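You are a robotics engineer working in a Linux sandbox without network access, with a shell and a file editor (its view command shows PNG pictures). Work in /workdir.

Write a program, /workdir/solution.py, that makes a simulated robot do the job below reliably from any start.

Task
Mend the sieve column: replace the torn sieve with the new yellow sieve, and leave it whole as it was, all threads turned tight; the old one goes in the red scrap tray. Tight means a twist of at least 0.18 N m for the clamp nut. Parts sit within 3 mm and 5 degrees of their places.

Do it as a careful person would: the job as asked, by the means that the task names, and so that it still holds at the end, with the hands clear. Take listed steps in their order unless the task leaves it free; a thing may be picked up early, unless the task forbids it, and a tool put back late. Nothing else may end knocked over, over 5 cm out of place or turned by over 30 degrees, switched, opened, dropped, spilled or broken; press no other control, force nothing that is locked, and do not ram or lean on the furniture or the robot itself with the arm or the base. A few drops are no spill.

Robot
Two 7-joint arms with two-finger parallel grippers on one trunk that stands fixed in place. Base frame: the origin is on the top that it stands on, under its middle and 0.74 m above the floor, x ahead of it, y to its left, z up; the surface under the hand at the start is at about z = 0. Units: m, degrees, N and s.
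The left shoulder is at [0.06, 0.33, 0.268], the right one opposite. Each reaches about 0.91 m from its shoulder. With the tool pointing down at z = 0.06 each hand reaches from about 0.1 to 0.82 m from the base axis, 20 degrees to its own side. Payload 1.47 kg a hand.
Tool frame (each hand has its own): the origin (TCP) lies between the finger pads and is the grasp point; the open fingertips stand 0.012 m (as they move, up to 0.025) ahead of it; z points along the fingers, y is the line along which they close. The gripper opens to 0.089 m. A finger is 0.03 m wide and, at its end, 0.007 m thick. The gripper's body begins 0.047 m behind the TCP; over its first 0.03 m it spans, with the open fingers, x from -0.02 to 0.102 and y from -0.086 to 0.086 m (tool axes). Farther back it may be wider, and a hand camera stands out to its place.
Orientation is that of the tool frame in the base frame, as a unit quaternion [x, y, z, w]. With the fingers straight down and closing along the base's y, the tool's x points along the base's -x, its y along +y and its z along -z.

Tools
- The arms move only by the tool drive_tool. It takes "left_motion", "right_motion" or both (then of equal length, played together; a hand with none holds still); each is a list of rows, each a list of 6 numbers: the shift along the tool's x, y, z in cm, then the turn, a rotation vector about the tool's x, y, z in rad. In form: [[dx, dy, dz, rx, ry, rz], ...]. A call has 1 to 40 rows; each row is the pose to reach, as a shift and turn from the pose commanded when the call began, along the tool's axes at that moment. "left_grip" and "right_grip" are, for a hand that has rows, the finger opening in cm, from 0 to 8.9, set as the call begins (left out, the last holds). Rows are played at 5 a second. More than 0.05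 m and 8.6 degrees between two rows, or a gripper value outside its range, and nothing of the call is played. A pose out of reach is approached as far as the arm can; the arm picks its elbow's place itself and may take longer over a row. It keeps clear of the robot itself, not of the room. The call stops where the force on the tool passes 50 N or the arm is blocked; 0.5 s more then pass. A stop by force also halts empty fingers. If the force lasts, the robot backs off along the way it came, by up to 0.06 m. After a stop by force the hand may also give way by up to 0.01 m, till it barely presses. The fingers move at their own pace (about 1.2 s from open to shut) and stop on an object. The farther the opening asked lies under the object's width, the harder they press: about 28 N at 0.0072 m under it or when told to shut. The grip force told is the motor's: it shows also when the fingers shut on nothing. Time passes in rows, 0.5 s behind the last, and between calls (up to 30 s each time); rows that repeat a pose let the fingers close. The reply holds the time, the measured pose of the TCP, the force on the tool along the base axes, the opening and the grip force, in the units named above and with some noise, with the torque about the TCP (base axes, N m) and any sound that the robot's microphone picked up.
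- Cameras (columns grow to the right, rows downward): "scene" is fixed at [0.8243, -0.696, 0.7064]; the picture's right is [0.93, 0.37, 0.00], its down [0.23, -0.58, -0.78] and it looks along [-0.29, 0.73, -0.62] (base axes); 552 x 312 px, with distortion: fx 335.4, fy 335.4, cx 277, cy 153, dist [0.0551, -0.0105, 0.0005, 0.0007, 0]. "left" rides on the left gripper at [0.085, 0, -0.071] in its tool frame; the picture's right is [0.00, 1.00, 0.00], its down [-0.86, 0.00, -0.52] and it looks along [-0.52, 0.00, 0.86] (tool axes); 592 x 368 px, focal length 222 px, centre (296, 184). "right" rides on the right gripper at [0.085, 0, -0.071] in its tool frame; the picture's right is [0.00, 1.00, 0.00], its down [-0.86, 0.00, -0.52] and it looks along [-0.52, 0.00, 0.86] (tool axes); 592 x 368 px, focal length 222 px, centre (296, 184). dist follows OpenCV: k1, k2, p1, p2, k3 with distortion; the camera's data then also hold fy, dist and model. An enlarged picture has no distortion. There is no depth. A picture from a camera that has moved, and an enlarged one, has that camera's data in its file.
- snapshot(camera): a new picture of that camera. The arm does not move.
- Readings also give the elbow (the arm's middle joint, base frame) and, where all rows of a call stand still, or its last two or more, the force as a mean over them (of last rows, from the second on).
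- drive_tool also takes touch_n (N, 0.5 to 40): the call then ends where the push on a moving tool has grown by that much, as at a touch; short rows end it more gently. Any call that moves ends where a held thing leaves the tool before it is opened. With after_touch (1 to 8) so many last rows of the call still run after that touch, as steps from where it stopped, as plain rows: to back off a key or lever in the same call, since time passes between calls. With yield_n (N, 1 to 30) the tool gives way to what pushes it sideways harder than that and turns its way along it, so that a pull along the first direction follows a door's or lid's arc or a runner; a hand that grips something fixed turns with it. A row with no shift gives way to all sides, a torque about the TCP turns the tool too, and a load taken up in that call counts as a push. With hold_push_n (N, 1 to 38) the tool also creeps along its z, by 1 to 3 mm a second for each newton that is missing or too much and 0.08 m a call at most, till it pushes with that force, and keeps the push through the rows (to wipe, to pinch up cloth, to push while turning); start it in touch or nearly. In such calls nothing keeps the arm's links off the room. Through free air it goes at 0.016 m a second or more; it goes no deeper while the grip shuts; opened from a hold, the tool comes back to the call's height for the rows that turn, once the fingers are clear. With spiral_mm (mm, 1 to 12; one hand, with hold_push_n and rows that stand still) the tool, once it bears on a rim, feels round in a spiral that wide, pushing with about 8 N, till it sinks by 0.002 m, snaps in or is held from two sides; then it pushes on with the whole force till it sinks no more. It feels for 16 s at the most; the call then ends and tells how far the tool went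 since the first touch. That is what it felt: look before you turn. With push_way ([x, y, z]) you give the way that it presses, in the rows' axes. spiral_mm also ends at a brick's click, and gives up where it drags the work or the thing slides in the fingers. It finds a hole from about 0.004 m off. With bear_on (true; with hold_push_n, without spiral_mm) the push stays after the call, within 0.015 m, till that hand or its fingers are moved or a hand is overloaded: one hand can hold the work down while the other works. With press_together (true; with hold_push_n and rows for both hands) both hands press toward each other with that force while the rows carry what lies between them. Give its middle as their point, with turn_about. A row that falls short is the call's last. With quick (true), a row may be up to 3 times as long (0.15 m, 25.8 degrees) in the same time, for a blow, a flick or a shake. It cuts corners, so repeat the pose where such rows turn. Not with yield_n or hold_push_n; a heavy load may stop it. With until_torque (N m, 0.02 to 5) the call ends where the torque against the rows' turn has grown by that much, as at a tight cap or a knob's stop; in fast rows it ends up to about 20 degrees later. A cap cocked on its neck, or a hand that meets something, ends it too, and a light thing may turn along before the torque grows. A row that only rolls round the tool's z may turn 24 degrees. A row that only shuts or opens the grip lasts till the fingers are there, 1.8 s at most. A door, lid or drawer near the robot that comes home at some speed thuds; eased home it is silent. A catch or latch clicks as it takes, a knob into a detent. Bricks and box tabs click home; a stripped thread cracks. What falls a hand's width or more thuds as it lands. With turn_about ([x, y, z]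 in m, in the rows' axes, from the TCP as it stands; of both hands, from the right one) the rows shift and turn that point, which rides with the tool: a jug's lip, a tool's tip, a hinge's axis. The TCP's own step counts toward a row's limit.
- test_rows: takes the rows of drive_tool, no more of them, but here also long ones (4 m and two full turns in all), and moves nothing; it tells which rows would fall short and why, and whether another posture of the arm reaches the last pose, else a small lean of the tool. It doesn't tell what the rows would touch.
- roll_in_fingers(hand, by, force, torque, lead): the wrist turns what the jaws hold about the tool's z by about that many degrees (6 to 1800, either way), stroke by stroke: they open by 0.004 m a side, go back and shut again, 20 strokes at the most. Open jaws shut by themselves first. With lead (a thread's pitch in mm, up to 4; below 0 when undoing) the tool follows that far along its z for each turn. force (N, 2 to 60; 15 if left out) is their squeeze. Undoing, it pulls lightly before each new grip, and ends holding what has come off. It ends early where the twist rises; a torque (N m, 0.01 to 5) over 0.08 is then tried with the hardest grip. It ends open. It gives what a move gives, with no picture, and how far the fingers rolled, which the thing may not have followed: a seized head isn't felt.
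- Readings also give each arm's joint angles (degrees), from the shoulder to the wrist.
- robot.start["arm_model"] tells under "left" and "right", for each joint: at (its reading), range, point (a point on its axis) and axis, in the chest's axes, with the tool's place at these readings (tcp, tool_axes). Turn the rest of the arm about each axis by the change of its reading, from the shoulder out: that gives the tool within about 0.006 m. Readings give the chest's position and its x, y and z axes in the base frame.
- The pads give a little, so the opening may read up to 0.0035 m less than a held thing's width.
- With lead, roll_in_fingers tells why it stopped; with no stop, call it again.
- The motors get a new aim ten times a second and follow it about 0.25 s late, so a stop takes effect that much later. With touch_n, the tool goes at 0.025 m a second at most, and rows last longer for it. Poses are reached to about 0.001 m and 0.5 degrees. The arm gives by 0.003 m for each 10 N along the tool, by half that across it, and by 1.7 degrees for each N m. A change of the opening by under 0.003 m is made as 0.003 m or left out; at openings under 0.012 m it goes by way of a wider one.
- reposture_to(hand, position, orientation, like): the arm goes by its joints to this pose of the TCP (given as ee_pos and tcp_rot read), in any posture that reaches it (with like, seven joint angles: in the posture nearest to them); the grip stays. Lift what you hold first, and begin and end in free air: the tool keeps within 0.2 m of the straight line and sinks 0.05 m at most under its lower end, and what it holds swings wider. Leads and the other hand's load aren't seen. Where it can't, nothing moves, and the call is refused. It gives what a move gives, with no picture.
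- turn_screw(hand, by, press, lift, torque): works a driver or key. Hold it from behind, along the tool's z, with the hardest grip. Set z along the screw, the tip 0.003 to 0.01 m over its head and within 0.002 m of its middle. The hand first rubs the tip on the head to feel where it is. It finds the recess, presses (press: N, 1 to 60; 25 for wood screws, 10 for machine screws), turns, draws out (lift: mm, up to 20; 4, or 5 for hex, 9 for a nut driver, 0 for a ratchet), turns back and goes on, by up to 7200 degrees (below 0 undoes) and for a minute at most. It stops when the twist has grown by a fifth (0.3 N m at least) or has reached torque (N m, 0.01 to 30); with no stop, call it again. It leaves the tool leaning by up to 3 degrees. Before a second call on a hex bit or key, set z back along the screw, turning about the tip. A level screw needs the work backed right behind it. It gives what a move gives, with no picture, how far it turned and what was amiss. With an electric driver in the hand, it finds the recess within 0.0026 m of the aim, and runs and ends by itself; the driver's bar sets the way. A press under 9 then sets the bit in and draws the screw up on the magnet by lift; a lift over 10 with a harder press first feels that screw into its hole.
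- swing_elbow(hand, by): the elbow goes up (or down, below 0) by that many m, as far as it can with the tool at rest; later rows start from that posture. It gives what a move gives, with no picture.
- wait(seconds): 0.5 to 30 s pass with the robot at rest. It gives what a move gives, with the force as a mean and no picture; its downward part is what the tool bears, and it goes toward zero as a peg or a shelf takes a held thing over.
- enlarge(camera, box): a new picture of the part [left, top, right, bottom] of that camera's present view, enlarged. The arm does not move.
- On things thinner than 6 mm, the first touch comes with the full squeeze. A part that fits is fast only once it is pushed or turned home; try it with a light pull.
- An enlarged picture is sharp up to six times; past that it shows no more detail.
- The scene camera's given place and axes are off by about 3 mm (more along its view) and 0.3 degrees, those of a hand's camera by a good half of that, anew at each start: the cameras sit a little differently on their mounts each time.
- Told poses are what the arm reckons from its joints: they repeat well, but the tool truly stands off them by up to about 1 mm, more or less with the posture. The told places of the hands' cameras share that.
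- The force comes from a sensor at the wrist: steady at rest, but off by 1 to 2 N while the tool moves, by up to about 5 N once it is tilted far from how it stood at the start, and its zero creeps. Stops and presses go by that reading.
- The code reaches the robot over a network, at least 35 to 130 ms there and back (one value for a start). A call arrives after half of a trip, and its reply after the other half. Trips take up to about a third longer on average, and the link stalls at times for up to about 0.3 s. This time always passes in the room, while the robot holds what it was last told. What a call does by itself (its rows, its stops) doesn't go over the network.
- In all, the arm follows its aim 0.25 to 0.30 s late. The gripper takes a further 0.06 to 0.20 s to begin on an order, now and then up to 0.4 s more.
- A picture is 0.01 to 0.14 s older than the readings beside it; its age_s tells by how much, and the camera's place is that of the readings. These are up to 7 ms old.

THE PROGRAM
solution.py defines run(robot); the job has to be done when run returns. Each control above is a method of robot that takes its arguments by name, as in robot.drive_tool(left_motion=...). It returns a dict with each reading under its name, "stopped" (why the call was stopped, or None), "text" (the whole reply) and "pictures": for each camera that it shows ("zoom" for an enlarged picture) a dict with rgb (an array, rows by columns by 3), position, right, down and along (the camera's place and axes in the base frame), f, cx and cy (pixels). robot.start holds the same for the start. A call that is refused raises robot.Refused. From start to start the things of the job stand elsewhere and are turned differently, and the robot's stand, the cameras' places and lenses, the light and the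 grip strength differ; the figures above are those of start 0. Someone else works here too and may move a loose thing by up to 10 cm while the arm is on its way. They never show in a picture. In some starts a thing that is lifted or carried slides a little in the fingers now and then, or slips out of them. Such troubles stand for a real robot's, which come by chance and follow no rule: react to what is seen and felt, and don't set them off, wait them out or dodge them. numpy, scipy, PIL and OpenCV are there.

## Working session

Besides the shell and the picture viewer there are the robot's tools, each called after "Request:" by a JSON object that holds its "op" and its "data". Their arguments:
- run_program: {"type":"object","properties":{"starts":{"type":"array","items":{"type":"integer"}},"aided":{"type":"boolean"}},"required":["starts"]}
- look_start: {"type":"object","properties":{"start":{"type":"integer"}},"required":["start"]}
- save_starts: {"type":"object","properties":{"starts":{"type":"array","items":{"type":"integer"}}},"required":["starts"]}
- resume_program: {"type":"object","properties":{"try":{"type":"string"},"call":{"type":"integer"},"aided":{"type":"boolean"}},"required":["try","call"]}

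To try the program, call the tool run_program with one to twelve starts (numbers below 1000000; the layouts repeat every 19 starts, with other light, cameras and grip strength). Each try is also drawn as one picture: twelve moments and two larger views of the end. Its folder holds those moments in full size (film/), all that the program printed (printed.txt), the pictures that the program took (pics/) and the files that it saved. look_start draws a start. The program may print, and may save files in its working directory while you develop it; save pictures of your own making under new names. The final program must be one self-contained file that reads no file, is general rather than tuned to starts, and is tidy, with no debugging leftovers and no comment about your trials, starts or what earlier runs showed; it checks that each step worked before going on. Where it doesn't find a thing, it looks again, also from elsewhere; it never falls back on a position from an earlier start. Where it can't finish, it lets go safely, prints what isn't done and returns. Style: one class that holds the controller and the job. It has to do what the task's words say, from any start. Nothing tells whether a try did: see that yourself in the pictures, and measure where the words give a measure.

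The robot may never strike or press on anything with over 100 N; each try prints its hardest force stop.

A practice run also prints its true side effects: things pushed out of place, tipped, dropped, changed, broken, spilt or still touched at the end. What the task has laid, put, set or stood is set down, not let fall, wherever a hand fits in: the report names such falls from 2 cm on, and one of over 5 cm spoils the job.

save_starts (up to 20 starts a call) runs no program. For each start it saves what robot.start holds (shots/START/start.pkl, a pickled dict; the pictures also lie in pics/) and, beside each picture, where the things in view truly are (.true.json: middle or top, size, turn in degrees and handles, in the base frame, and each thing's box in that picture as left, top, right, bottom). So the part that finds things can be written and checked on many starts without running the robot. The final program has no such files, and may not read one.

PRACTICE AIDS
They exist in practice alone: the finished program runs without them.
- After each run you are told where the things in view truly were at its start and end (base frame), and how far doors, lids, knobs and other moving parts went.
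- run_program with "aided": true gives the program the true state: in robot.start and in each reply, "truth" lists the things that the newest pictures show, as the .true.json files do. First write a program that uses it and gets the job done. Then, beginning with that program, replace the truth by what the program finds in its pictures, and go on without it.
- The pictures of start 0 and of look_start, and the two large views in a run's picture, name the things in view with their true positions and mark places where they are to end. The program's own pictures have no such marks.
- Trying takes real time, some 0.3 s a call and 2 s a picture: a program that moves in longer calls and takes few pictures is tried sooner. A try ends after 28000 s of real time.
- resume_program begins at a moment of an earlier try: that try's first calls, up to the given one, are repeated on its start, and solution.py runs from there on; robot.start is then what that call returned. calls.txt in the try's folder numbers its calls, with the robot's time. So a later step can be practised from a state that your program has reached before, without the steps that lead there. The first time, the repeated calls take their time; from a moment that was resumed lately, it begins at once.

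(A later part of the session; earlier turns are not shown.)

Request:
{"op": "run_program", "data": {"starts": [68,69,70,71,72,73,74,75,76,77,78,79], "aided": false}}

```text
start 68: the program ran to its end; ended at 933 s after 585 calls; force stops 0; side effects: none; picture: runs/025_start68/film.png
truly, at the start (base frame, m): sieve clamp middle [0.459, -0.075, 0.091], turned 22.0 degrees; white fines pan middle [0.459, -0.075, 0.029], turned 22.0 degrees; blue sieve middle [0.459, -0.075, 0.053], turned 22.0 degrees; green sieve middle [0.459, -0.075, 0.077], turned 22.0 degrees; yellow sieve middle [0.532, 0.304, 0.021], turned 86.0 degrees; red sieve middle [0.459, -0.075, 0.125], turned 22.0 degrees; sieve cover middle [0.459, -0.075, 0.146], turned 22.0 degrees; clamp bar middle [0.459, -0.075, 0.164], turned 22.0 degrees; clamp nut middle [0.397, -0.099, 0.179], turned 22.0 degrees; clamp nut middle [0.52, -0.051, 0.179], turned 22.0 degrees; torn sieve middle [0.459, -0.075, 0.101], turned 22.0 degrees; red scrap tray top [0.536, -0.314, 0.004], turned 101.0 degrees; leaflet middle [0.224, -0.028, 0.133], turned 87.0 degrees; sieve board middle [0.497, 0.343, 0.007], turned 86.0 degrees; drying pan middle [0.31, -0.315, 0.012], turned -79.0 degrees
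truly, at the end (base frame, m): sieve clamp middle [0.458, -0.074, 0.091], turned 21.0 degrees; white fines pan middle [0.459, -0.075, 0.029], turned 21.0 degrees; blue sieve middle [0.459, -0.075, 0.053], turned 21.0 degrees; green sieve middle [0.459, -0.075, 0.077], turned 21.0 degrees; yellow sieve middle [0.459, -0.075, 0.101], turned 21.0 degrees; red sieve middle [0.459, -0.074, 0.125], turned 20.0 degrees; sieve cover middle [0.459, -0.073, 0.146], turned 21.0 degrees; clamp bar middle [0.458, -0.074, 0.164], turned 21.0 degrees; clamp nut middle [0.397, -0.098, 0.179], turned -158.0 degrees; clamp nut middle [0.52, -0.051, 0.179], turned 140.0 degrees; torn sieve middle [0.536, -0.314, 0.019], turned -5.0 degrees; red scrap tray top [0.536, -0.314, 0.004], turned 101.0 degrees; drying pan middle [0.31, -0.315, 0.012], turned -79.0 degrees; support block middle [0.169, -0.475, 0.015], turned 178.0 degrees; sieve board middle [0.497, 0.343, 0.007], turned 86.0 degrees; red scrap tray middle [0.536, -0.314, 0.015], turned 101.0 degrees

start 69: the program ran to its end; ended at 949 s after 591 calls; force stops 0; side effects: none; picture: runs/025_start69/film.png
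truly, at the start (base frame, m): sieve clamp middle [0.493, -0.094, 0.091], turned 131.0 degrees; white fines pan middle [0.493, -0.094, 0.029], turned 131.0 degrees; blue sieve middle [0.493, -0.094, 0.053], turned 131.0 degrees; green sieve middle [0.493, -0.094, 0.077], turned 131.0 degrees; yellow sieve middle [0.545, 0.228, 0.021], turned 90.0 degrees; red sieve middle [0.493, -0.094, 0.125], turned 131.0 degrees; sieve cover middle [0.493, -0.094, 0.146], turned 131.0 degrees; clamp bar middle [0.493, -0.094, 0.164], turned 131.0 degrees; clamp nut middle [0.537, -0.144, 0.179], turned 131.0 degrees; clamp nut middle [0.449, -0.045, 0.179], turned 131.0 degrees; torn sieve middle [0.493, -0.094, 0.101], turned 131.0 degrees; red scrap tray top [0.519, -0.348, 0.004], turned 90.0 degrees; leaflet middle [0.25, -0.061, 0.133], turned 89.0 degrees; sieve board middle [0.507, 0.264, 0.007], turned 90.0 degrees; drying pan middle [0.31, -0.365, 0.012], turned -79.0 degrees
truly, at the end (base frame, m): sieve clamp middle [0.492, -0.095, 0.091], turned 131.0 degrees; white fines pan middle [0.492, -0.095, 0.029], turned 131.0 degrees; blue sieve middle [0.492, -0.095, 0.053], turned 131.0 degrees; green sieve middle [0.493, -0.094, 0.077], turned 131.0 degrees; yellow sieve middle [0.493, -0.094, 0.101], turned 131.0 degrees; red sieve middle [0.492, -0.094, 0.125], turned 131.0 degrees; sieve cover middle [0.493, -0.094, 0.146], turned 131.0 degrees; clamp bar middle [0.493, -0.094, 0.164], turned 131.0 degrees; clamp nut middle [0.536, -0.145, 0.179], turned -115.0 degrees; clamp nut middle [0.449, -0.045, 0.179], turned -108.0 degrees; torn sieve middle [0.519, -0.348, 0.019], turned 105.0 degrees; red scrap tray top [0.519, -0.348, 0.004], turned 90.0 degrees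; drying pan middle [0.31, -0.365, 0.012], turned -79.0 degrees; support block middle [0.169, -0.525, 0.015], turned 178.0 degrees; red scrap tray middle [0.519, -0.348, 0.015], turned 90.0 degrees; sieve board middle [0.507, 0.264, 0.007], turned 90.0 degrees

start 70: the program ran to its end; ended at 1042 s after 650 calls; force stops 0; side effects: none; picture: runs/025_start70/film.png
truly, at the start (base frame, m): sieve clamp middle [0.475, -0.151, 0.091], turned 139.0 degrees; white fines pan middle [0.475, -0.151, 0.029], turned 139.0 degrees; blue sieve middle [0.475, -0.151, 0.053], turned 139.0 degrees; green sieve middle [0.475, -0.151, 0.077], turned 139.0 degrees; yellow sieve middle [0.54, 0.196, 0.021], turned 89.0 degrees; red sieve middle [0.475, -0.151, 0.125], turned 139.0 degrees; sieve cover middle [0.475, -0.151, 0.146], turned 139.0 degrees; clamp bar middle [0.475, -0.151, 0.164], turned 139.0 degrees; clamp nut middle [0.525, -0.195, 0.179], turned 139.0 degrees; clamp nut middle [0.426, -0.107, 0.179], turned 139.0 degrees; torn sieve middle [0.475, -0.151, 0.101], turned 139.0 degrees; red scrap tray top [0.52, -0.389, 0.004], turned 117.0 degrees; leaflet middle [0.239, -0.112, 0.133], turned 88.0 degrees; sieve board middle [0.503, 0.233, 0.007], turned 89.0 degrees
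truly, at the end (base frame, m): sieve clamp middle [0.474, -0.158, 0.091], turned 143.0 degrees; white fines pan middle [0.475, -0.157, 0.029], turned 143.0 degrees; blue sieve middle [0.475, -0.157, 0.053], turned 143.0 degrees; green sieve middle [0.475, -0.157, 0.077], turned 143.0 degrees; yellow sieve middle [0.475, -0.157, 0.101], turned 143.0 degrees; red sieve middle [0.475, -0.157, 0.125], turned 143.0 degrees; sieve cover middle [0.475, -0.156, 0.146], turned 143.0 degrees; clamp bar middle [0.474, -0.158, 0.164], turned 143.0 degrees; clamp nut middle [0.527, -0.197, 0.179], turned -105.0 degrees; clamp nut middle [0.422, -0.118, 0.179], turned -96.0 degrees; torn sieve middle [0.52, -0.389, 0.019], turned 102.0 degrees; red scrap tray top [0.52, -0.389, 0.004], turned 117.0 degrees; drying pan middle [0.31, -0.415, 0.012], turned -79.0 degrees; red scrap tray middle [0.52, -0.389, 0.015], turned 117.0 degrees; support block middle [0.169, -0.575, 0.015], turned 178.0 degrees; leaflet middle [0.239, -0.112, 0.133], turned 88.0 degrees

start 71: the program ran to its end; ended at 907 s after 539 calls; force stops 0; side effects: none; picture: runs/025_start71/film.png
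truly, at the start (base frame, m): sieve clamp middle [0.55, -0.108, 0.091], turned 87.0 degrees; white fines pan middle [0.55, -0.108, 0.029], turned 87.0 degrees; blue sieve middle [0.55, -0.108, 0.053], turned 87.0 degrees; green sieve middle [0.55, -0.108, 0.077], turned 87.0 degrees; yellow sieve middle [0.543, 0.307, 0.021], turned 87.0 degrees; red sieve middle [0.55, -0.108, 0.125], turned 87.0 degrees; sieve cover middle [0.55, -0.108, 0.146], turned 87.0 degrees; clamp bar middle [0.55, -0.108, 0.164], turned 87.0 degrees; clamp nut middle [0.546, -0.174, 0.179], turned 87.0 degrees; clamp nut middle [0.553, -0.042, 0.179], turned 87.0 degrees; torn sieve middle [0.55, -0.108, 0.101], turned 87.0 degrees; red scrap tray top [0.548, -0.308, 0.004], turned 98.0 degrees; leaflet middle [0.22, -0.011, 0.133], turned 86.0 degrees; drying pan middle [0.31, -0.315, 0.012], turned -79.0 degrees; red scrap tray middle [0.548, -0.308, 0.015], turned 98.0 degrees; sieve board middle [0.507, 0.344, 0.007], turned 87.0 degrees
truly, at the end (base frame, m): sieve clamp middle [0.55, -0.108, 0.091], turned 88.0 degrees; white fines pan middle [0.55, -0.108, 0.029], turned 88.0 degrees; blue sieve middle [0.55, -0.108, 0.053], turned 88.0 degrees; green sieve middle [0.55, -0.108, 0.077], turned 88.0 degrees; yellow sieve middle [0.55, -0.107, 0.101], turned 88.0 degrees; red sieve middle [0.55, -0.108, 0.125], turned 88.0 degrees; sieve cover middle [0.55, -0.108, 0.146], turned 88.0 degrees; clamp bar middle [0.55, -0.108, 0.164], turned 88.0 degrees; clamp nut middle [0.547, -0.174, 0.179], turned -151.0 degrees; clamp nut middle [0.553, -0.042, 0.179], turned -179.0 degrees; torn sieve middle [0.547, -0.307, 0.019], turned 69.0 degrees; red scrap tray top [0.548, -0.308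, 0.004], turned 98.0 degrees; drying pan middle [0.31, -0.315, 0.012], turned -79.0 degrees; support block middle [0.17, -0.475, 0.015], turned 178.0 degrees; sieve board middle [0.507, 0.344, 0.007], turned 87.0 degrees; red scrap tray middle [0.548, -0.308, 0.015], turned 98.0 degrees

start 72: the program ran to its end; ended at 895 s after 532 calls; force stops 0; side effects: none; picture: runs/025_start72/film.png
truly, at the start (base frame, m): sieve clamp middle [0.507, -0.131, 0.091], turned 134.0 degrees; white fines pan middle [0.507, -0.131, 0.029], turned 134.0 degrees; blue sieve middle [0.507, -0.131, 0.053], turned 134.0 degrees; green sieve middle [0.507, -0.131, 0.077], turned 134.0 degrees; yellow sieve middle [0.552, 0.26, 0.021], turned 92.0 degrees; red sieve middle [0.507, -0.131, 0.125], turned 134.0 degrees; sieve cover middle [0.507, -0.131, 0.146], turned 134.0 degrees; clamp bar middle [0.507, -0.131, 0.164], turned 134.0 degrees; clamp nut middle [0.553, -0.178, 0.179], turned 134.0 degrees; clamp nut middle [0.46, -0.083, 0.179], turned 134.0 degrees; torn sieve middle [0.507, -0.131, 0.101], turned 134.0 degrees; red scrap tray top [0.536, -0.344, 0.004], turned 69.0 degrees; leaflet middle [0.219, -0.058, 0.133], turned 83.0 degrees
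truly, at the end (base frame, m): sieve clamp middle [0.505, -0.133, 0.091], turned 133.0 degrees; white fines pan middle [0.505, -0.133, 0.029], turned 133.0 degrees; blue sieve middle [0.505, -0.133, 0.053], turned 133.0 degrees; green sieve middle [0.505, -0.133, 0.077], turned 133.0 degrees; yellow sieve middle [0.505, -0.133, 0.101], turned 133.0 degrees; red sieve middle [0.505, -0.133, 0.125], turned 133.0 degrees; sieve cover middle [0.505, -0.133, 0.146], turned 133.0 degrees; clamp bar middle [0.506, -0.134, 0.164], turned 133.0 degrees; clamp nut middle [0.55, -0.181, 0.179], turned -92.0 degrees; clamp nut middle [0.46, -0.085, 0.179], turned -112.0 degrees; torn sieve middle [0.537, -0.342, 0.019], turned 114.0 degrees; red scrap tray top [0.536, -0.344, 0.004], turned 69.0 degrees; drying pan middle [0.31, -0.365, 0.012], turned -79.0 degrees; support block middle [0.17, -0.525, 0.015], turned 178.0 degrees; red scrap tray middle [0.536, -0.344, 0.015], turned 69.0 degrees; sieve board middle [0.512, 0.295, 0.007], turned 92.0 degrees

start 73: the program ran to its end; ended at 950 s after 564 calls; force stops 0; side effects: none; picture: runs/025_start73/film.png
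truly, at the start (base frame, m): sieve clamp middle [0.507, -0.04, 0.091], turned 45.0 degrees; white fines pan middle [0.507, -0.04, 0.029], turned 45.0 degrees; blue sieve middle [0.507, -0.04, 0.053], turned 45.0 degrees; green sieve middle [0.507, -0.04, 0.077], turned 45.0 degrees; yellow sieve middle [0.538, 0.302, 0.021], turned 90.0 degrees; red sieve middle [0.507, -0.04, 0.125], turned 45.0 degrees; sieve cover middle [0.507, -0.04, 0.146], turned 45.0 degrees; clamp bar middle [0.507, -0.04, 0.164], turned 45.0 degrees; clamp nut middle [0.461, -0.087, 0.179], turned 45.0 degrees; clamp nut middle [0.553, 0.007, 0.179], turned 45.0 degrees; torn sieve middle [0.507, -0.04, 0.101], turned 45.0 degrees; red scrap tray top [0.521, -0.277, 0.004], turned 90.0 degrees; leaflet middle [0.245, -0.019, 0.133], turned 85.0 degrees; drying pan middle [0.31, -0.315, 0.012], turned -79.0 degrees; red scrap tray middle [0.521, -0.277, 0.015], turned 90.0 degrees
truly, at the end (base frame, m): sieve clamp middle [0.507, -0.041, 0.091], turned 46.0 degrees; white fines pan middle [0.508, -0.04, 0.029], turned 46.0 degrees; blue sieve middle [0.508, -0.04, 0.053], turned 46.0 degrees; green sieve middle [0.508, -0.04, 0.077], turned 46.0 degrees; yellow sieve middle [0.508, -0.04, 0.101], turned 45.0 degrees; red sieve middle [0.508, -0.039, 0.125], turned 46.0 degrees; sieve cover middle [0.508, -0.04, 0.146], turned 46.0 degrees; clamp bar middle [0.508, -0.041, 0.164], turned 46.0 degrees; clamp nut middle [0.461, -0.088, 0.179], turned 160.0 degrees; clamp nut middle [0.553, 0.007, 0.179], turned 175.0 degrees; torn sieve middle [0.522, -0.279, 0.019], turned 15.0 degrees; red scrap tray top [0.521, -0.277, 0.004], turned 90.0 degrees; drying pan middle [0.31, -0.315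, 0.012], turned -79.0 degrees; support block middle [0.169, -0.475, 0.015], turned 178.0 degrees; sieve board middle [0.499, 0.337, 0.007], turned 90.0 degrees; red scrap tray middle [0.521, -0.277, 0.015], turned 90.0 degrees

start 74: the program ran to its end; ended at 869 s after 544 calls; force stops 0; side effects: none; picture: runs/025_start74/film.png
truly, at the start (base frame, m): sieve clamp middle [0.488, 0.056, 0.091], turned 75.0 degrees; white fines pan middle [0.488, 0.056, 0.029], turned 75.0 degrees; blue sieve middle [0.488, 0.056, 0.053], turned 75.0 degrees; green sieve middle [0.488, 0.056, 0.077], turned 75.0 degrees; yellow sieve middle [0.559, 0.402, 0.021], turned 85.0 degrees; red sieve middle [0.488, 0.056, 0.125], turned 75.0 degrees; sieve cover middle [0.488, 0.056, 0.146], turned 75.0 degrees; clamp bar middle [0.488, 0.056, 0.164], turned 75.0 degrees; clamp nut middle [0.471, -0.008, 0.179], turned 75.0 degrees; clamp nut middle [0.505, 0.12, 0.179], turned 75.0 degrees; torn sieve middle [0.488, 0.056, 0.101], turned 75.0 degrees; red scrap tray top [0.52, -0.203, 0.004], turned 114.0 degrees; leaflet middle [0.227, 0.108, 0.133], turned 92.0 degrees; sieve board middle [0.524, 0.442, 0.007], turned 85.0 degrees
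truly, at the end (base frame, m): sieve clamp middle [0.488, 0.056, 0.091], turned 75.0 degrees; white fines pan middle [0.488, 0.056, 0.029], turned 75.0 degrees; blue sieve middle [0.488, 0.056, 0.053], turned 75.0 degrees; green sieve middle [0.488, 0.056, 0.077], turned 75.0 degrees; yellow sieve middle [0.488, 0.056, 0.101], turned 74.0 degrees; red sieve middle [0.488, 0.055, 0.125], turned 75.0 degrees; sieve cover middle [0.487, 0.056, 0.146], turned 75.0 degrees; clamp bar middle [0.488, 0.056, 0.164], turned 75.0 degrees; clamp nut middle [0.471, -0.008, 0.179], turned -99.0 degrees; clamp nut middle [0.505, 0.12, 0.179], turned -159.0 degrees; torn sieve middle [0.519, -0.203, 0.019], turned 53.0 degrees; red scrap tray top [0.52, -0.203, 0.004], turned 114.0 degrees; support block middle [0.169, -0.375, 0.015], turned 178.0 degrees; sieve board middle [0.524, 0.442, 0.007], turned 85.0 degrees; drying pan middle [0.31, -0.215, 0.012], turned -79.0 degrees; leaflet middle [0.227, 0.108, 0.133], turned 92.0 degrees

start 75: the program ran to its end; ended at 964 s after 585 calls; force stops 0; side effects: none; picture: runs/025_start75/film.png
truly, at the start (base frame, m): sieve clamp middle [0.502, -0.038, 0.091], turned 43.0 degrees; white fines pan middle [0.502, -0.038, 0.029], turned 43.0 degrees; blue sieve middle [0.502, -0.038, 0.053], turned 43.0 degrees; green sieve middle [0.502, -0.038, 0.077], turned 43.0 degrees; yellow sieve middle [0.481, 0.267, 0.021], turned 96.0 degrees; red sieve middle [0.502, -0.038, 0.125], turned 43.0 degrees; sieve cover middle [0.502, -0.038, 0.146], turned 43.0 degrees; clamp bar middle [0.502, -0.038, 0.164], turned 43.0 degrees; clamp nut middle [0.454, -0.083, 0.179], turned 43.0 degrees; clamp nut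 middle [0.55, 0.007, 0.179], turned 43.0 degrees; torn sieve middle [0.502, -0.038, 0.101], turned 43.0 degrees; red scrap tray top [0.458, -0.315, 0.004], turned 74.0 degrees; leaflet middle [0.198, -0.042, 0.133], turned 90.0 degrees; sieve board middle [0.439, 0.298, 0.007], turned 96.0 degrees; red scrap tray middle [0.458, -0.315, 0.015], turned 74.0 degrees
truly, at the end (base frame, m): sieve clamp middle [0.502, -0.038, 0.091], turned 43.0 degrees; white fines pan middle [0.502, -0.038, 0.029], turned 44.0 degrees; blue sieve middle [0.502, -0.038, 0.053], turned 44.0 degrees; green sieve middle [0.502, -0.038, 0.077], turned 44.0 degrees; yellow sieve middle [0.502, -0.038, 0.101], turned 43.0 degrees; red sieve middle [0.503, -0.038, 0.125], turned 44.0 degrees; sieve cover middle [0.502, -0.038, 0.146], turned 44.0 degrees; clamp bar middle [0.501, -0.037, 0.164], turned 43.0 degrees; clamp nut middle [0.454, -0.083, 0.179], turned 144.0 degrees; clamp nut middle [0.55, 0.008, 0.179], turned 162.0 degrees; torn sieve middle [0.457, -0.312, 0.019], turned 9.0 degrees; red scrap tray top [0.458, -0.315, 0.004], turned 74.0 degrees; drying pan middle [0.26, -0.365, 0.012], turned -79.0 degrees; red scrap tray middle [0.458, -0.315, 0.015], turned 74.0 degrees; sieve board middle [0.439, 0.298, 0.007], turned 96.0 degrees; support block middle [0.119, -0.525, 0.015], turned 178.0 degrees

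start 76: the program ran to its end; ended at 1063 s after 594 calls; force stops 0; side effects: none; picture: runs/025_start76/film.png
truly, at the start (base frame, m): sieve clamp middle [0.599, -0.101, 0.091], turned 65.0 degrees; white fines pan middle [0.599, -0.101, 0.029], turned 65.0 degrees; blue sieve middle [0.599, -0.101, 0.053], turned 65.0 degrees; green sieve middle [0.599, -0.101, 0.077], turned 65.0 degrees; yellow sieve middle [0.55, 0.29, 0.021], turned 85.0 degrees; red sieve middle [0.599, -0.101, 0.125], turned 65.0 degrees; sieve cover middle [0.599, -0.101, 0.146], turned 65.0 degrees; clamp bar middle [0.599, -0.101, 0.164], turned 65.0 degrees; clamp nut middle [0.571, -0.161, 0.179], turned 65.0 degrees; clamp nut middle [0.626, -0.041, 0.179], turned 65.0 degrees; torn sieve middle [0.599, -0.101, 0.101], turned 65.0 degrees; red scrap tray top [0.547, -0.3, 0.004], turned 95.0 degrees; leaflet middle [0.23, -0.013, 0.133], turned 95.0 degrees; drying pan middle [0.31, -0.315, 0.012], turned -79.0 degrees; sieve board middle [0.515, 0.329, 0.007], turned 85.0 degrees
truly, at the end (base frame, m): sieve clamp middle [0.594, -0.098, 0.091], turned 69.0 degrees; white fines pan middle [0.594, -0.098, 0.029], turned 69.0 degrees; blue sieve middle [0.594, -0.098, 0.053], turned 69.0 degrees; green sieve middle [0.594, -0.098, 0.077], turned 69.0 degrees; yellow sieve middle [0.594, -0.097, 0.101], turned 70.0 degrees; red sieve middle [0.594, -0.097, 0.125], turned 69.0 degrees; sieve cover middle [0.594, -0.097, 0.146], turned 69.0 degrees; clamp bar middle [0.595, -0.097, 0.164], turned 70.0 degrees; clamp nut middle [0.571, -0.159, 0.179], turned -169.0 degrees; clamp nut middle [0.617, -0.036, 0.179], turned 163.0 degrees; torn sieve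 middle [0.547, -0.3, 0.019], turned 50.0 degrees; red scrap tray top [0.547, -0.3, 0.004], turned 95.0 degrees; drying pan middle [0.31, -0.315, 0.012], turned -79.0 degrees; support block middle [0.169, -0.475, 0.015], turned 178.0 degrees; sieve board middle [0.515, 0.329, 0.007], turned 85.0 degrees; red scrap tray middle [0.547, -0.3, 0.015], turned 95.0 degrees

start 77: the program ran to its end; ended at 957 s after 566 calls; force stops 0; side effects: none; picture: runs/025_start77/film.png
truly, at the start (base frame, m): sieve clamp middle [0.535, 0.098, 0.091], turned 138.0 degrees; white fines pan middle [0.535, 0.098, 0.029], turned 138.0 degrees; blue sieve middle [0.535, 0.098, 0.053], turned 138.0 degrees; green sieve middle [0.535, 0.098, 0.077], turned 138.0 degrees; yellow sieve middle [0.508, 0.324, 0.021], turned 90.0 degrees; red sieve middle [0.535, 0.098, 0.125], turned 138.0 degrees; sieve cover middle [0.535, 0.098, 0.146], turned 138.0 degrees; clamp bar middle [0.535, 0.098, 0.164], turned 138.0 degrees; clamp nut middle [0.584, 0.053, 0.179], turned 138.0 degrees; clamp nut middle [0.486, 0.142, 0.179], turned 138.0 degrees; torn sieve middle [0.535, 0.098, 0.101], turned 138.0 degrees; red scrap tray top [0.493, -0.278, 0.004], turned 85.0 degrees; leaflet middle [0.21, 0.023, 0.133], turned 97.0 degrees
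truly, at the end (base frame, m): sieve clamp middle [0.536, 0.101, 0.091], turned 136.0 degrees; white fines pan middle [0.537, 0.101, 0.029], turned 135.0 degrees; blue sieve middle [0.537, 0.101, 0.053], turned 135.0 degrees; green sieve middle [0.537, 0.101, 0.077], turned 135.0 degrees; yellow sieve middle [0.537, 0.101, 0.101], turned 135.0 degrees; red sieve middle [0.537, 0.101, 0.125], turned 135.0 degrees; sieve cover middle [0.536, 0.1, 0.146], turned 135.0 degrees; clamp bar middle [0.537, 0.101, 0.164], turned 136.0 degrees; clamp nut middle [0.584, 0.054, 0.179], turned -24.0 degrees; clamp nut middle [0.489, 0.147, 0.179], turned -112.0 degrees; torn sieve middle [0.508, -0.306, 0.019], turned 99.0 degrees; red scrap tray top [0.493, -0.278, 0.004], turned 85.0 degrees; sieve board middle [0.47, 0.36, 0.007], turned 90.0 degrees; drying pan middle [0.26, -0.265, 0.012], turned -79.0 degrees; support block middle [0.12, -0.425, 0.015], turned 178.0 degrees; red scrap tray middle [0.493, -0.278, 0.015], turned 85.0 degrees

start 78: the program ran to its end; ended at 964 s after 568 calls; force stops 0; side effects: none; picture: runs/025_start78/film.png
truly, at the start (base frame, m): sieve clamp middle [0.511, -0.116, 0.091], turned 35.0 degrees; white fines pan middle [0.511, -0.116, 0.029], turned 35.0 degrees; blue sieve middle [0.511, -0.116, 0.053], turned 35.0 degrees; green sieve middle [0.511, -0.116, 0.077], turned 35.0 degrees; yellow sieve middle [0.476, 0.295, 0.021], turned 91.0 degrees; red sieve middle [0.511, -0.116, 0.125], turned 35.0 degrees; sieve cover middle [0.511, -0.116, 0.146], turned 35.0 degrees; clamp bar middle [0.511, -0.116, 0.164], turned 35.0 degrees; clamp nut middle [0.458, -0.154, 0.179], turned 35.0 degrees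; clamp nut middle [0.565, -0.078, 0.179], turned 35.0 degrees; torn sieve middle [0.511, -0.116, 0.101], turned 35.0 degrees; red scrap tray top [0.486, -0.309, 0.004], turned 74.0 degrees; leaflet middle [0.187, -0.02, 0.133], turned 94.0 degrees; sieve board middle [0.437, 0.33, 0.007], turned 91.0 degrees
truly, at the end (base frame, m): sieve clamp middle [0.511, -0.118, 0.091], turned 34.0 degrees; white fines pan middle [0.511, -0.119, 0.029], turned 35.0 degrees; blue sieve middle [0.511, -0.119, 0.053], turned 35.0 degrees; green sieve middle [0.511, -0.119, 0.077], turned 35.0 degrees; yellow sieve middle [0.512, -0.118, 0.101], turned 35.0 degrees; red sieve middle [0.512, -0.118, 0.125], turned 35.0 degrees; sieve cover middle [0.511, -0.118, 0.146], turned 35.0 degrees; clamp bar middle [0.512, -0.118, 0.164], turned 34.0 degrees; clamp nut middle [0.457, -0.155, 0.179], turned 162.0 degrees; clamp nut middle [0.566, -0.081, 0.179], turned 154.0 degrees; torn sieve middle [0.486, -0.306, 0.019], turned 18.0 degrees; red scrap tray top [0.486, -0.309, 0.004], turned 74.0 degrees; drying pan middle [0.26, -0.315, 0.012], turned -79.0 degrees; sieve board middle [0.437, 0.33, 0.007], turned 91.0 degrees; red scrap tray middle [0.486, -0.309, 0.015], turned 74.0 degrees; support block middle [0.12, -0.475, 0.015], turned 178.0 degrees

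start 79: the program ran to its end; ended at 949 s after 569 calls; force stops 0; side effects: none; picture: runs/025_start79/film.png
truly, at the start (base frame, m): sieve clamp middle [0.488, 0.15, 0.091], turned 148.0 degrees; white fines pan middle [0.488, 0.15, 0.029], turned 148.0 degrees; blue sieve middle [0.488, 0.15, 0.053], turned 148.0 degrees; green sieve middle [0.488, 0.15, 0.077], turned 148.0 degrees; yellow sieve middle [0.485, 0.357, 0.021], turned 88.0 degrees; red sieve middle [0.488, 0.15, 0.125], turned 148.0 degrees; sieve cover middle [0.488, 0.15, 0.146], turned 148.0 degrees; clamp bar middle [0.488, 0.15, 0.164], turned 148.0 degrees; clamp nut middle [0.544, 0.114, 0.179], turned 148.0 degrees; clamp nut middle [0.433, 0.185, 0.179], turned 148.0 degrees; torn sieve middle [0.488, 0.15, 0.101], turned 148.0 degrees; red scrap tray top [0.501, -0.218, 0.004], turned 110.0 degrees; red scrap tray middle [0.501, -0.218, 0.015], turned 110.0 degrees; drying pan middle [0.26, -0.265, 0.012], turned -79.0 degrees; leaflet middle [0.174, 0.059, 0.133], turned 90.0 degrees
truly, at the end (base frame, m): sieve clamp middle [0.488, 0.15, 0.091], turned 148.0 degrees; white fines pan middle [0.488, 0.15, 0.029], turned 147.0 degrees; blue sieve middle [0.488, 0.15, 0.053], turned 147.0 degrees; green sieve middle [0.488, 0.15, 0.077], turned 147.0 degrees; yellow sieve middle [0.488, 0.149, 0.101], turned 147.0 degrees; red sieve middle [0.489, 0.149, 0.125], turned 148.0 degrees; sieve cover middle [0.488, 0.149, 0.146], turned 150.0 degrees; clamp bar middle [0.488, 0.15, 0.164], turned 147.0 degrees; clamp nut middle [0.544, 0.114, 0.179], turned -96.0 degrees; clamp nut middle [0.432, 0.185, 0.179], turned -157.0 degrees; torn sieve middle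 [0.5, -0.214, 0.019], turned 104.0 degrees; red scrap tray top [0.501, -0.218, 0.004], turned 110.0 degrees; sieve board middle [0.448, 0.394, 0.007], turned 88.0 degrees; drying pan middle [0.26, -0.265, 0.012], turned -79.0 degrees; support block middle [0.12, -0.425, 0.015], turned 178.0 degrees; red scrap tray middle [0.501, -0.218, 0.015], turned 110.0 degrees
```

```bash
cd /workdir && for s in $(seq 68 79); do echo -n "$s: "; cat runs/025_start$s/printed.txt | head -3; echo; done; ls runs/025_start70 runs/025_start70/film; head -c 1500 runs/025_start70/calls.txt; cat start0/pics/000_scene.json | head -c 600; ls shots/0 shots/0/pics 2>/dev/null
```

```text
68: 
69: 
70: 
71: 
72: 
73: 
74: 
75: 
76: 
77: 
78: 
79: 
runs/025_start70:
calls.txt
film
film.png
pics
printed.txt
solution.py

runs/025_start70/film:
00_0s.png
01_49s.png
02_87s.png
03_143s.png
04_205s.png
05_291s.png
06_393s.png
07_524s.png
08_689s.png
09_809s.png
10_964s.png
11_1042s.png
1 1.2 s drive_tool
2 2.4 s drive_tool
3 4.5 s drive_tool
4 4.5 s snapshot
5 5.4 s swing_elbow
6 6.8 s reposture_to
7 11.4 s drive_tool
8 11.5 s snapshot
9 14.0 s drive_tool
10 16.2 s drive_tool
11 16.2 s snapshot
12 20.8 s drive_tool
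13 20.9 s snapshot
14 23.4 s drive_tool
15 23.5 s snapshot
16 42.5 s drive_tool
17 42.6 s snapshot
18 42.7 s enlarge
19 42.7 s enlarge
20 48.6 s drive_tool
21 48.6 s snapshot
22 48.7 s enlarge
23 48.7 s enlarge
24 51.9 s drive_tool
25 52.0 s snapshot
26 52.0 s enlarge
27 52.1 s enlarge
28 52.4 s enlarge
29 53.7 s drive_tool
30 53.7 s snapshot
31 53.8 s enlarge
32 53.8 s enlarge
33 54.8 s drive_tool
34 56.8 s drive_tool
35 61.6 s drive_tool
36 66.1 s drive_tool
37 66.9 s drive_tool
38 71.7 s drive_tool
39 76.2 s drive_tool
40 77.0 s drive_tool
41 81.8 s drive_tool
42 86.3 s drive_tool
43 86.4 s snapshot
44 86.4 s enlarge
45 86.5 s enlarge
46 87.5 s drive_tool
47 92.3 s drive_tool
48 96.8 s drive_tool
49 97.6 s drive_tool
50 102.4 s drive_tool
51 106.9 s drive_tool
52 107.7 s drive_tool
53 112.5 s drive_tool
54 117.0 s drive_tool
55 117.1 s snapshot
56 117.1 s enlarge
57 117.2 s enlarge
58 118.2 s drive_tool
59 123.0 s drive_tool
60 127.6 s drive_tool
61 128.3 s drive_tool
62 133.1 s drive_tool
63 137.7 s drive_tool
64 138.4 s drive_tool
65 143.0 s drive_tool
66 145.0 s drive_tool
67 146.2 s drive_tool
68 146.2 s snapshot
69 146.3 s enlarge
70 146.5 s enlarge
71 148.2 s drive_tool
72 148.3 s enlarge
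73 149.2 s drive_tool
74 151.6 s drive_tool
75 15{"position": [0.8243, -0.696, 0.7064], "right": [0.9286, 0.3712, 0.0], "down": [0.2309, -0.5776, -0.783], "along": [-0.2906, 0.7271, -0.622], "f": 335.4, "cx": 277.0, "cy": 153.0, "fy": 335.4, "dist": [0.0551, -0.0105, 0.0005, 0.0007, 0], "model": "radial", "age_s": 0.02}shots/0:
pics
start.pkl

shots/0/pics:
000_left.json
000_left.png
000_left.true.json
000_right.json
000_right.png
000_right.true.json
000_scene.json
000_scene.png
000_scene.true.json
```

View /workdir/runs/025_start70/film.png

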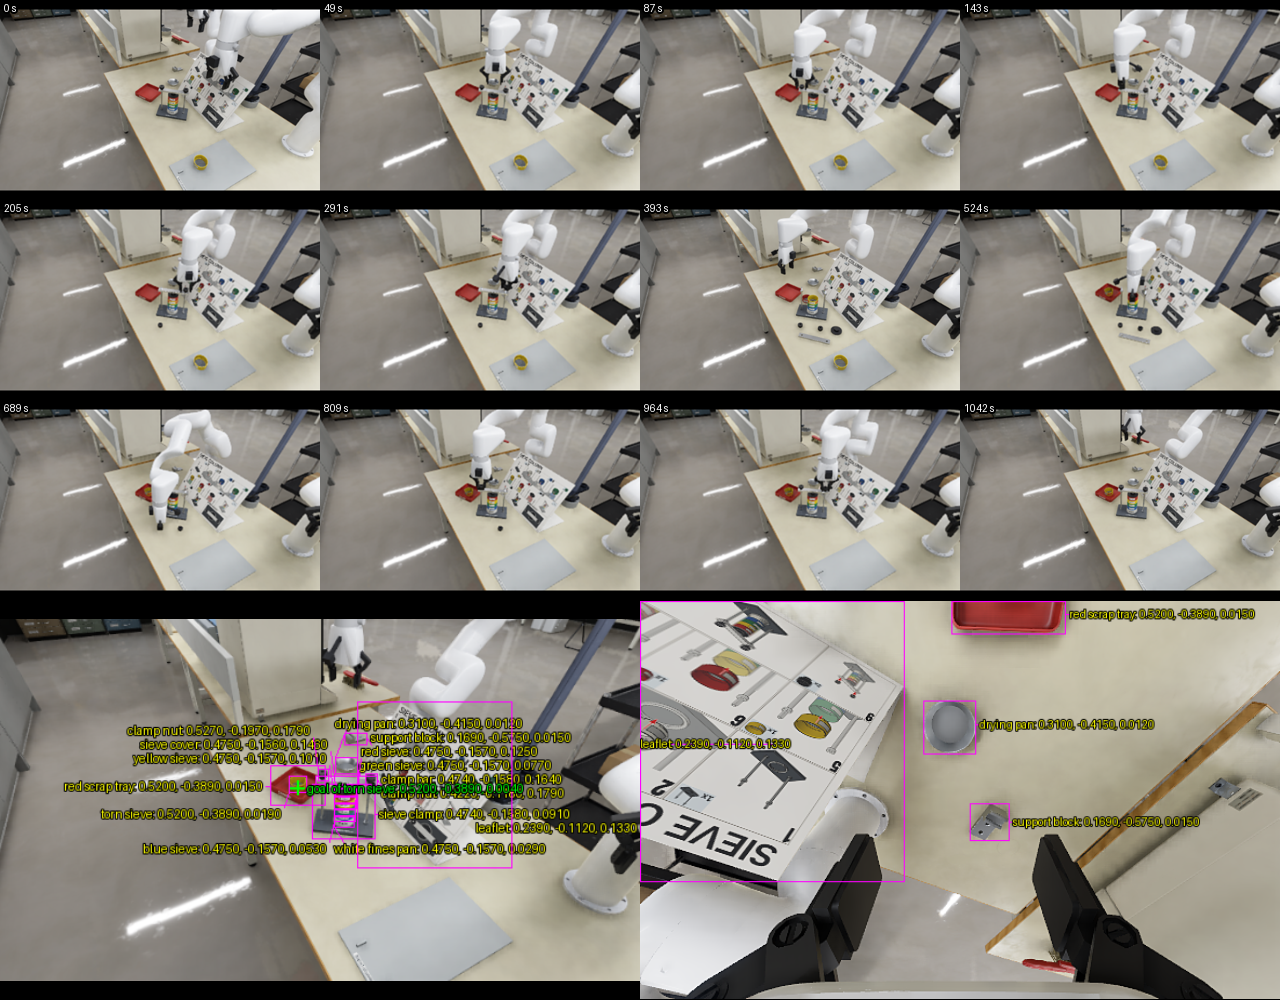

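```bash
cd /workdir && cat vt.py | head -40; cat r57.py | head -30; ls runs/025_start70/pics | head -20; ls runs/025_start70/pics | wc -l; cat p9.py; cat build.py
```

```text
import json,glob,sys,numpy as np,cv2,tools
import p1
from p1 import *
np.set_printoptions(precision=4,suppress=True,linewidth=170)
CAM=np.eye(4); CAM[:3,:3]=np.array([[0,1,0],[-.8572,0,-.515],[-.515,0,.8572]]).T; CAM[:3,3]=[.085,0,-.071]
def lv(run,n,op=None,mount=np.zeros(6),cam=None):
    f=sorted(glob.glob(f'/workdir/{run}/pics/{n:03d}_{cam or "*"}.png'))[0]
    p=json.load(open(f[:-4]+'.json')); p['rgb']=cv2.imread(f)[:,:,::-1]
    v=make_view(p,cam,mount,[])
    v.tool=v.told@inverse(CAM)
    if op is not None: v.blockers=[(gripper(op)[:7],v.tool)]
    return v
def draw(v,items,k=2,spacing=.001):
    im=cv2.resize(np.clip(255*(v.rgb/255)**.7,0,255).astype(np.uint8)[:,:,::-1],None,fx=k,fy=k,interpolation=cv2.INTER_CUBIC)
    for i,(sh,T) in enumerate(items):
        for u in visible_edges(v,sh,T,spacing)[1]:
            cv2.circle(im,tuple(int(x) for x in np.round(((u+.5)*k-.5)*16)),16,[(255,0,255),(0,255,0),(255,255,0)][i%3],-1,cv2.LINE_AA,4)
    return im
def show(T): return '%s yaw %.2f tilt %.2f'%(T[:3,3],heading(T[:3,0]),tilt(T))
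def nums(run):
    return [(int(f.split('/')[-1][:3]),f.split('_')[-1][:-4]) for f in sorted(glob.glob(f'/workdir/{run}/pics/*.png'))]
def handpics(run): return [n for n,k in nums(run) if k!='scene' and n>1]
def pk(run,k):
    """file number of the k-th picture taken (p-number in log.txt)"""
    return [n for n,c in nums(run) if n>0][k-1]
from st import *
import time
run='runs/024_start57'
def mk():
    st=tools.load(0); job=S.SieveJob(SimpleNamespace(start=st,Refused=Exception,test_rows=lambda **k:{'text':'every row is in reach'}))
    C=pose((.598,-.101,0),65.5); job.clamp.T=C; job.clamp.lost=False
    job.tray.T=pose((.547,-.3,0),95); job.tray.lost=False
    for p in job.parts[1:]: p.T,p.lost,p.seated=C@p.seat,False,True
    job.new.T=pose((.55,.29,.004)); job.new.lost=False
    views=[]
    for n,c in nums(run):
        if c in('left','right') and n<16:
            v=lv(run,n,.06 if n else .089,cam=c); views.append(v)
    job.map_ground(views)
    for p,(x,y,yaw) in zip(job.nuts+[job.bar,job.cover],[(.462,-.099,0),(.547,.045,0),(.474,.033,105),(.451,-.171,0)]): p.T=pose((x,y,0),yaw); p.seated=False
    job.hand='right'; job.aim=pointing_down((.598,-.101,.18),-144)
    return job,views
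if __name__=='__main__':
    job,views=mk(); print(len(views)); r=job.red
    m=np.dstack([job.table*255,job.ground*120,(job.tall_distance<0)*255]).astype(np.uint8)[::-1,::-1]; cv2.imwrite('v/a.png',cv2.resize(m,None,fx=3,fy=3))
    spots=job.free_spots(r,r.T[:3,3],['right']); print([T[:2,3] for T in spots])
    g,goal=job.plan(r,job.parking(r,r.T[:3,3],['right'])); hold=inverse(g)@r.T; print(g[:3,3],tool_yaw(g),goal[:3,3],tool_yaw(goal@inverse(hold)))
    for sp in spots:
        there=shifted(pose(sp[:3,3],heading(goal[:3,0]))@inverse(hold),.036*UP)
        try: print(sp[:2,3],[round(c[2,3],3) for c in job.route(shifted(g,.012*UP),there,.06,r,hold) or []])
        except RuntimeError as e: print(sp[:2,3],e,[round(job.reach_left(shifted(there,(z-there[2,3])*UP)),3) for z in(.07,.12,.16,.2,.24,.28)])
000_left.json
000_left.png
000_right.json
000_right.png
000_scene.json
000_scene.png
004_right.json
004_right.png
010_right.json
010_right.png
013_left.json
013_left.png
016_left.json
016_left.png
018_scene.json
018_scene.png
021_right.json
021_right.png
022_zoom.json
022_zoom.png
540


# ---- dev wrapper (not part of the final program)
import time as _time, traceback as _tb, pickle as _pk
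np.set_printoptions(precision=4, suppress=True, linewidth=200)
_L = SimpleNamespace(f=None, depth=0, n=0, job=None, truth=[], pics=0, t0=_time.time())
def _log(*a):
    print('%4d p%-3d %6.1f %s' % (_L.n, _L.pics, _L.job.reading['time'] if _L.job else 0, ' ' * _L.depth), *a, file=_L.f, flush=True)
def _s(x):
    if isinstance(x, np.ndarray) and x.shape == (4, 4):
        return '<%.4f %.4f %.4f y%.1f t%.1f>' % (*x[:3, 3], tool_yaw(x) if x[2, 2] < -.3 else heading(x[:3, 0]), min(tilt(x), 180 - tilt(x)) if x[2, 2] < -.999 else tilt(x))
    if isinstance(x, SimpleNamespace): return getattr(x, 'name', 'ns')
    if isinstance(x, tuple): return '(' + ','.join(map(_s, x)) + ')'
    if isinstance(x, list): return 'list%d' % len(x)
    if isinstance(x, (float, np.floating)): return '%.4g' % x
    return str(x)[:60]
def _truth(name, T):
    c = [t for t in _L.truth if t['name'] == name.replace('clamp', 'sieve clamp') * (name == 'clamp') + name * (name != 'clamp') and 'centre' in t]
    if not c: return ''
    t = min(c, key=lambda t: norm(np.array(t['centre']) - T[:3, 3]))
    h = {'clamp': .091, 'clamp nut': .0105, 'clamp bar': .005, 'sieve cover': .0115}.get(name, .015)
    return 'TRUE d=%s yaw %s tilt %s' % (np.round((apply(T, h * UP) - t['centre']) * 1e3, 1), t['yaw'], t['tilt'])
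def _wrap(name):
    f = getattr(SieveJob, name)
    def g(self, *a, **k):
        _L.job = self; quiet = name in ('measure', 'measure_clamp', 'measure_hold', 'plan', 'lower', 'travel', 'recognise', 'suspects', 'plan_turn', 'can_follow')
        if not quiet: _log(name, self.hand, *map(_s, a))
        _L.depth += 1
        try: r = f(self, *a, **k)
        except RuntimeError as e:
            if not getattr(e, 'seen', 0): _log('!!', name, str(e)[:120]); e.seen = 1
            raise
        finally: _L.depth -= 1
        if name == 'measure': _log(name, a[0].name, r, _s(a[0].T), 'seated' * a[0].seated, _truth(a[0].name, a[0].T))
        elif name in ('measure_clamp', 'calibrate'): _log(name, _s(self.clamp.T), _truth('clamp', self.clamp.T), self.mounts[self.hand] * 1e3 if name == 'calibrate' else '')
        elif name == 'measure_hold': _log(name, r, self.hold[:3, 3] * 1e3, self.hold[:3, 2], _truth(self.load.name, self.load.T))
        elif name == 'lower': _log(name, _s(r), self.reading[self.hand + '_contact_force'], (self.tool() - a[0] @ inverse(self.hold))[:2, 3] * 1e3)
        elif name == 'travel': _log(name, _s(a[0]), (self.tool() - a[0])[:3, 3] * 1e3, 'q1237', np.round(self.joints()).astype(int)[[0, 1, 2, 6]], 'elb %.2f' % self.reading[self.hand + '_elbow'][2])
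        elif name == 'suspects':
            c = [t['centre'] for t in _L.truth if t['name'] == a[0].name and 'centre' in t]
            _log(name, len(r), [round(1e3 * min([norm(middle(a[0], T) - x) for x in c] + [9])) for T in r[:8]], np.round(c, 3).tolist())
        elif name == 'recognise': _log(name, _s(r), _truth(a[0].name, r[0]))
        elif r is not None: _log(name, '->', _s(r))
        return r
    setattr(SieveJob, name, g)
for _n in 'survey calibrate measure measure_clamp measure_hold read_label search plan take release set_down insert lower let_go spin tighten take_off scrap put_on screw_on travel turn confirm recognise suspects plan_turn can_follow set_aside make_room feel_way'.split():
    if hasattr(SieveJob, _n): _wrap(_n)
_fit = fit
def fit(views, shape, T, freedom, reach=.004, mount=None, pivot=None):
    r = _fit(views, shape, T, freedom, reach, mount, pivot)
    if reach > .001 and freedom[3] < .2 and freedom[4] < .15: _log('  fit q%.2f' % r[1], len(views), (r[0] - T)[:3, 3] * 1e3)
    return r
class _Proxy:
    def __init__(s, r):
        s.r = r; s.start = dict(r.start); s.Refused = r.Refused
        if len(s.start.get('pictures') or {}) < 3: s.start['pictures'] = {c: r.snapshot(camera=c)['pictures'][c] for c in ('scene', 'left', 'right')}
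    def __getattr__(s, name):
        def g(**k):
            r = getattr(s.r, name)(**k); _L.n += 1; _L.pics += name in ('snapshot', 'enlarge')
            if r.get('truth'):
                names = {t['name'] for t in r['truth']}
                _L.truth = r['truth'] + [t for t in _L.truth if t['name'] not in names]
            if name in ('swing_elbow', 'reposture_to'): _log(name.upper(), np.round(r[k['hand'] + '_joint angles']).astype(int))
            if name == 'test_rows': _log('TEST', r['text'][:300])
            elif name == 'roll_in_fingers': _log('ROLL', ' | '.join(l for l in r['text'].split('\n') if not l.startswith(('left_', 'right_', 'chest', 'time')))[:200])
            elif r.get('stopped') and "row's line" not in r['stopped']: _log('STOP', r['stopped'][:100])
            if 'heard' in r['text']: _log('HEARD', r['text'].split('heard')[1][:40].split('\n')[0])
            return r
        return g
def _main(job): job.run()
def run(robot):
    _L.f = open('log.txt', 'w'); job = SieveJob(_Proxy(robot))
    try: _main(job)
    except Exception:
        _log(_tb.format_exc()); print(_tb.format_exc()[-700:])
    m = np.dstack([job.table * 255, job.ground * 120, (job.tall_distance < 0) * 255]).astype(np.uint8)[::-1, ::-1]
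    cv2.imwrite('map_dev.png', m); _log('END real %.0f cpu %.0f' % (_time.time() - _L.t0, _time.process_time())); _L.f.close()
import sys,json
# python build.py seed pdrop maxd ids...
ids={int(s):json.load(open(f'/workdir/runs/011_start{s}/pics/000_left.json'))['position'] for s in sys.argv[4:]}
t=open('p1.py').read()+open('p2.py').read()+open('p9.py').read()
if ids: t+=open('e_drop.py').read()%repr(ids)+f'_SEED, _PDROP, _MAXD = {sys.argv[1]}, {sys.argv[2]}, {sys.argv[3]}\n'
open('solution.py','w').write(t); print(ids)
```

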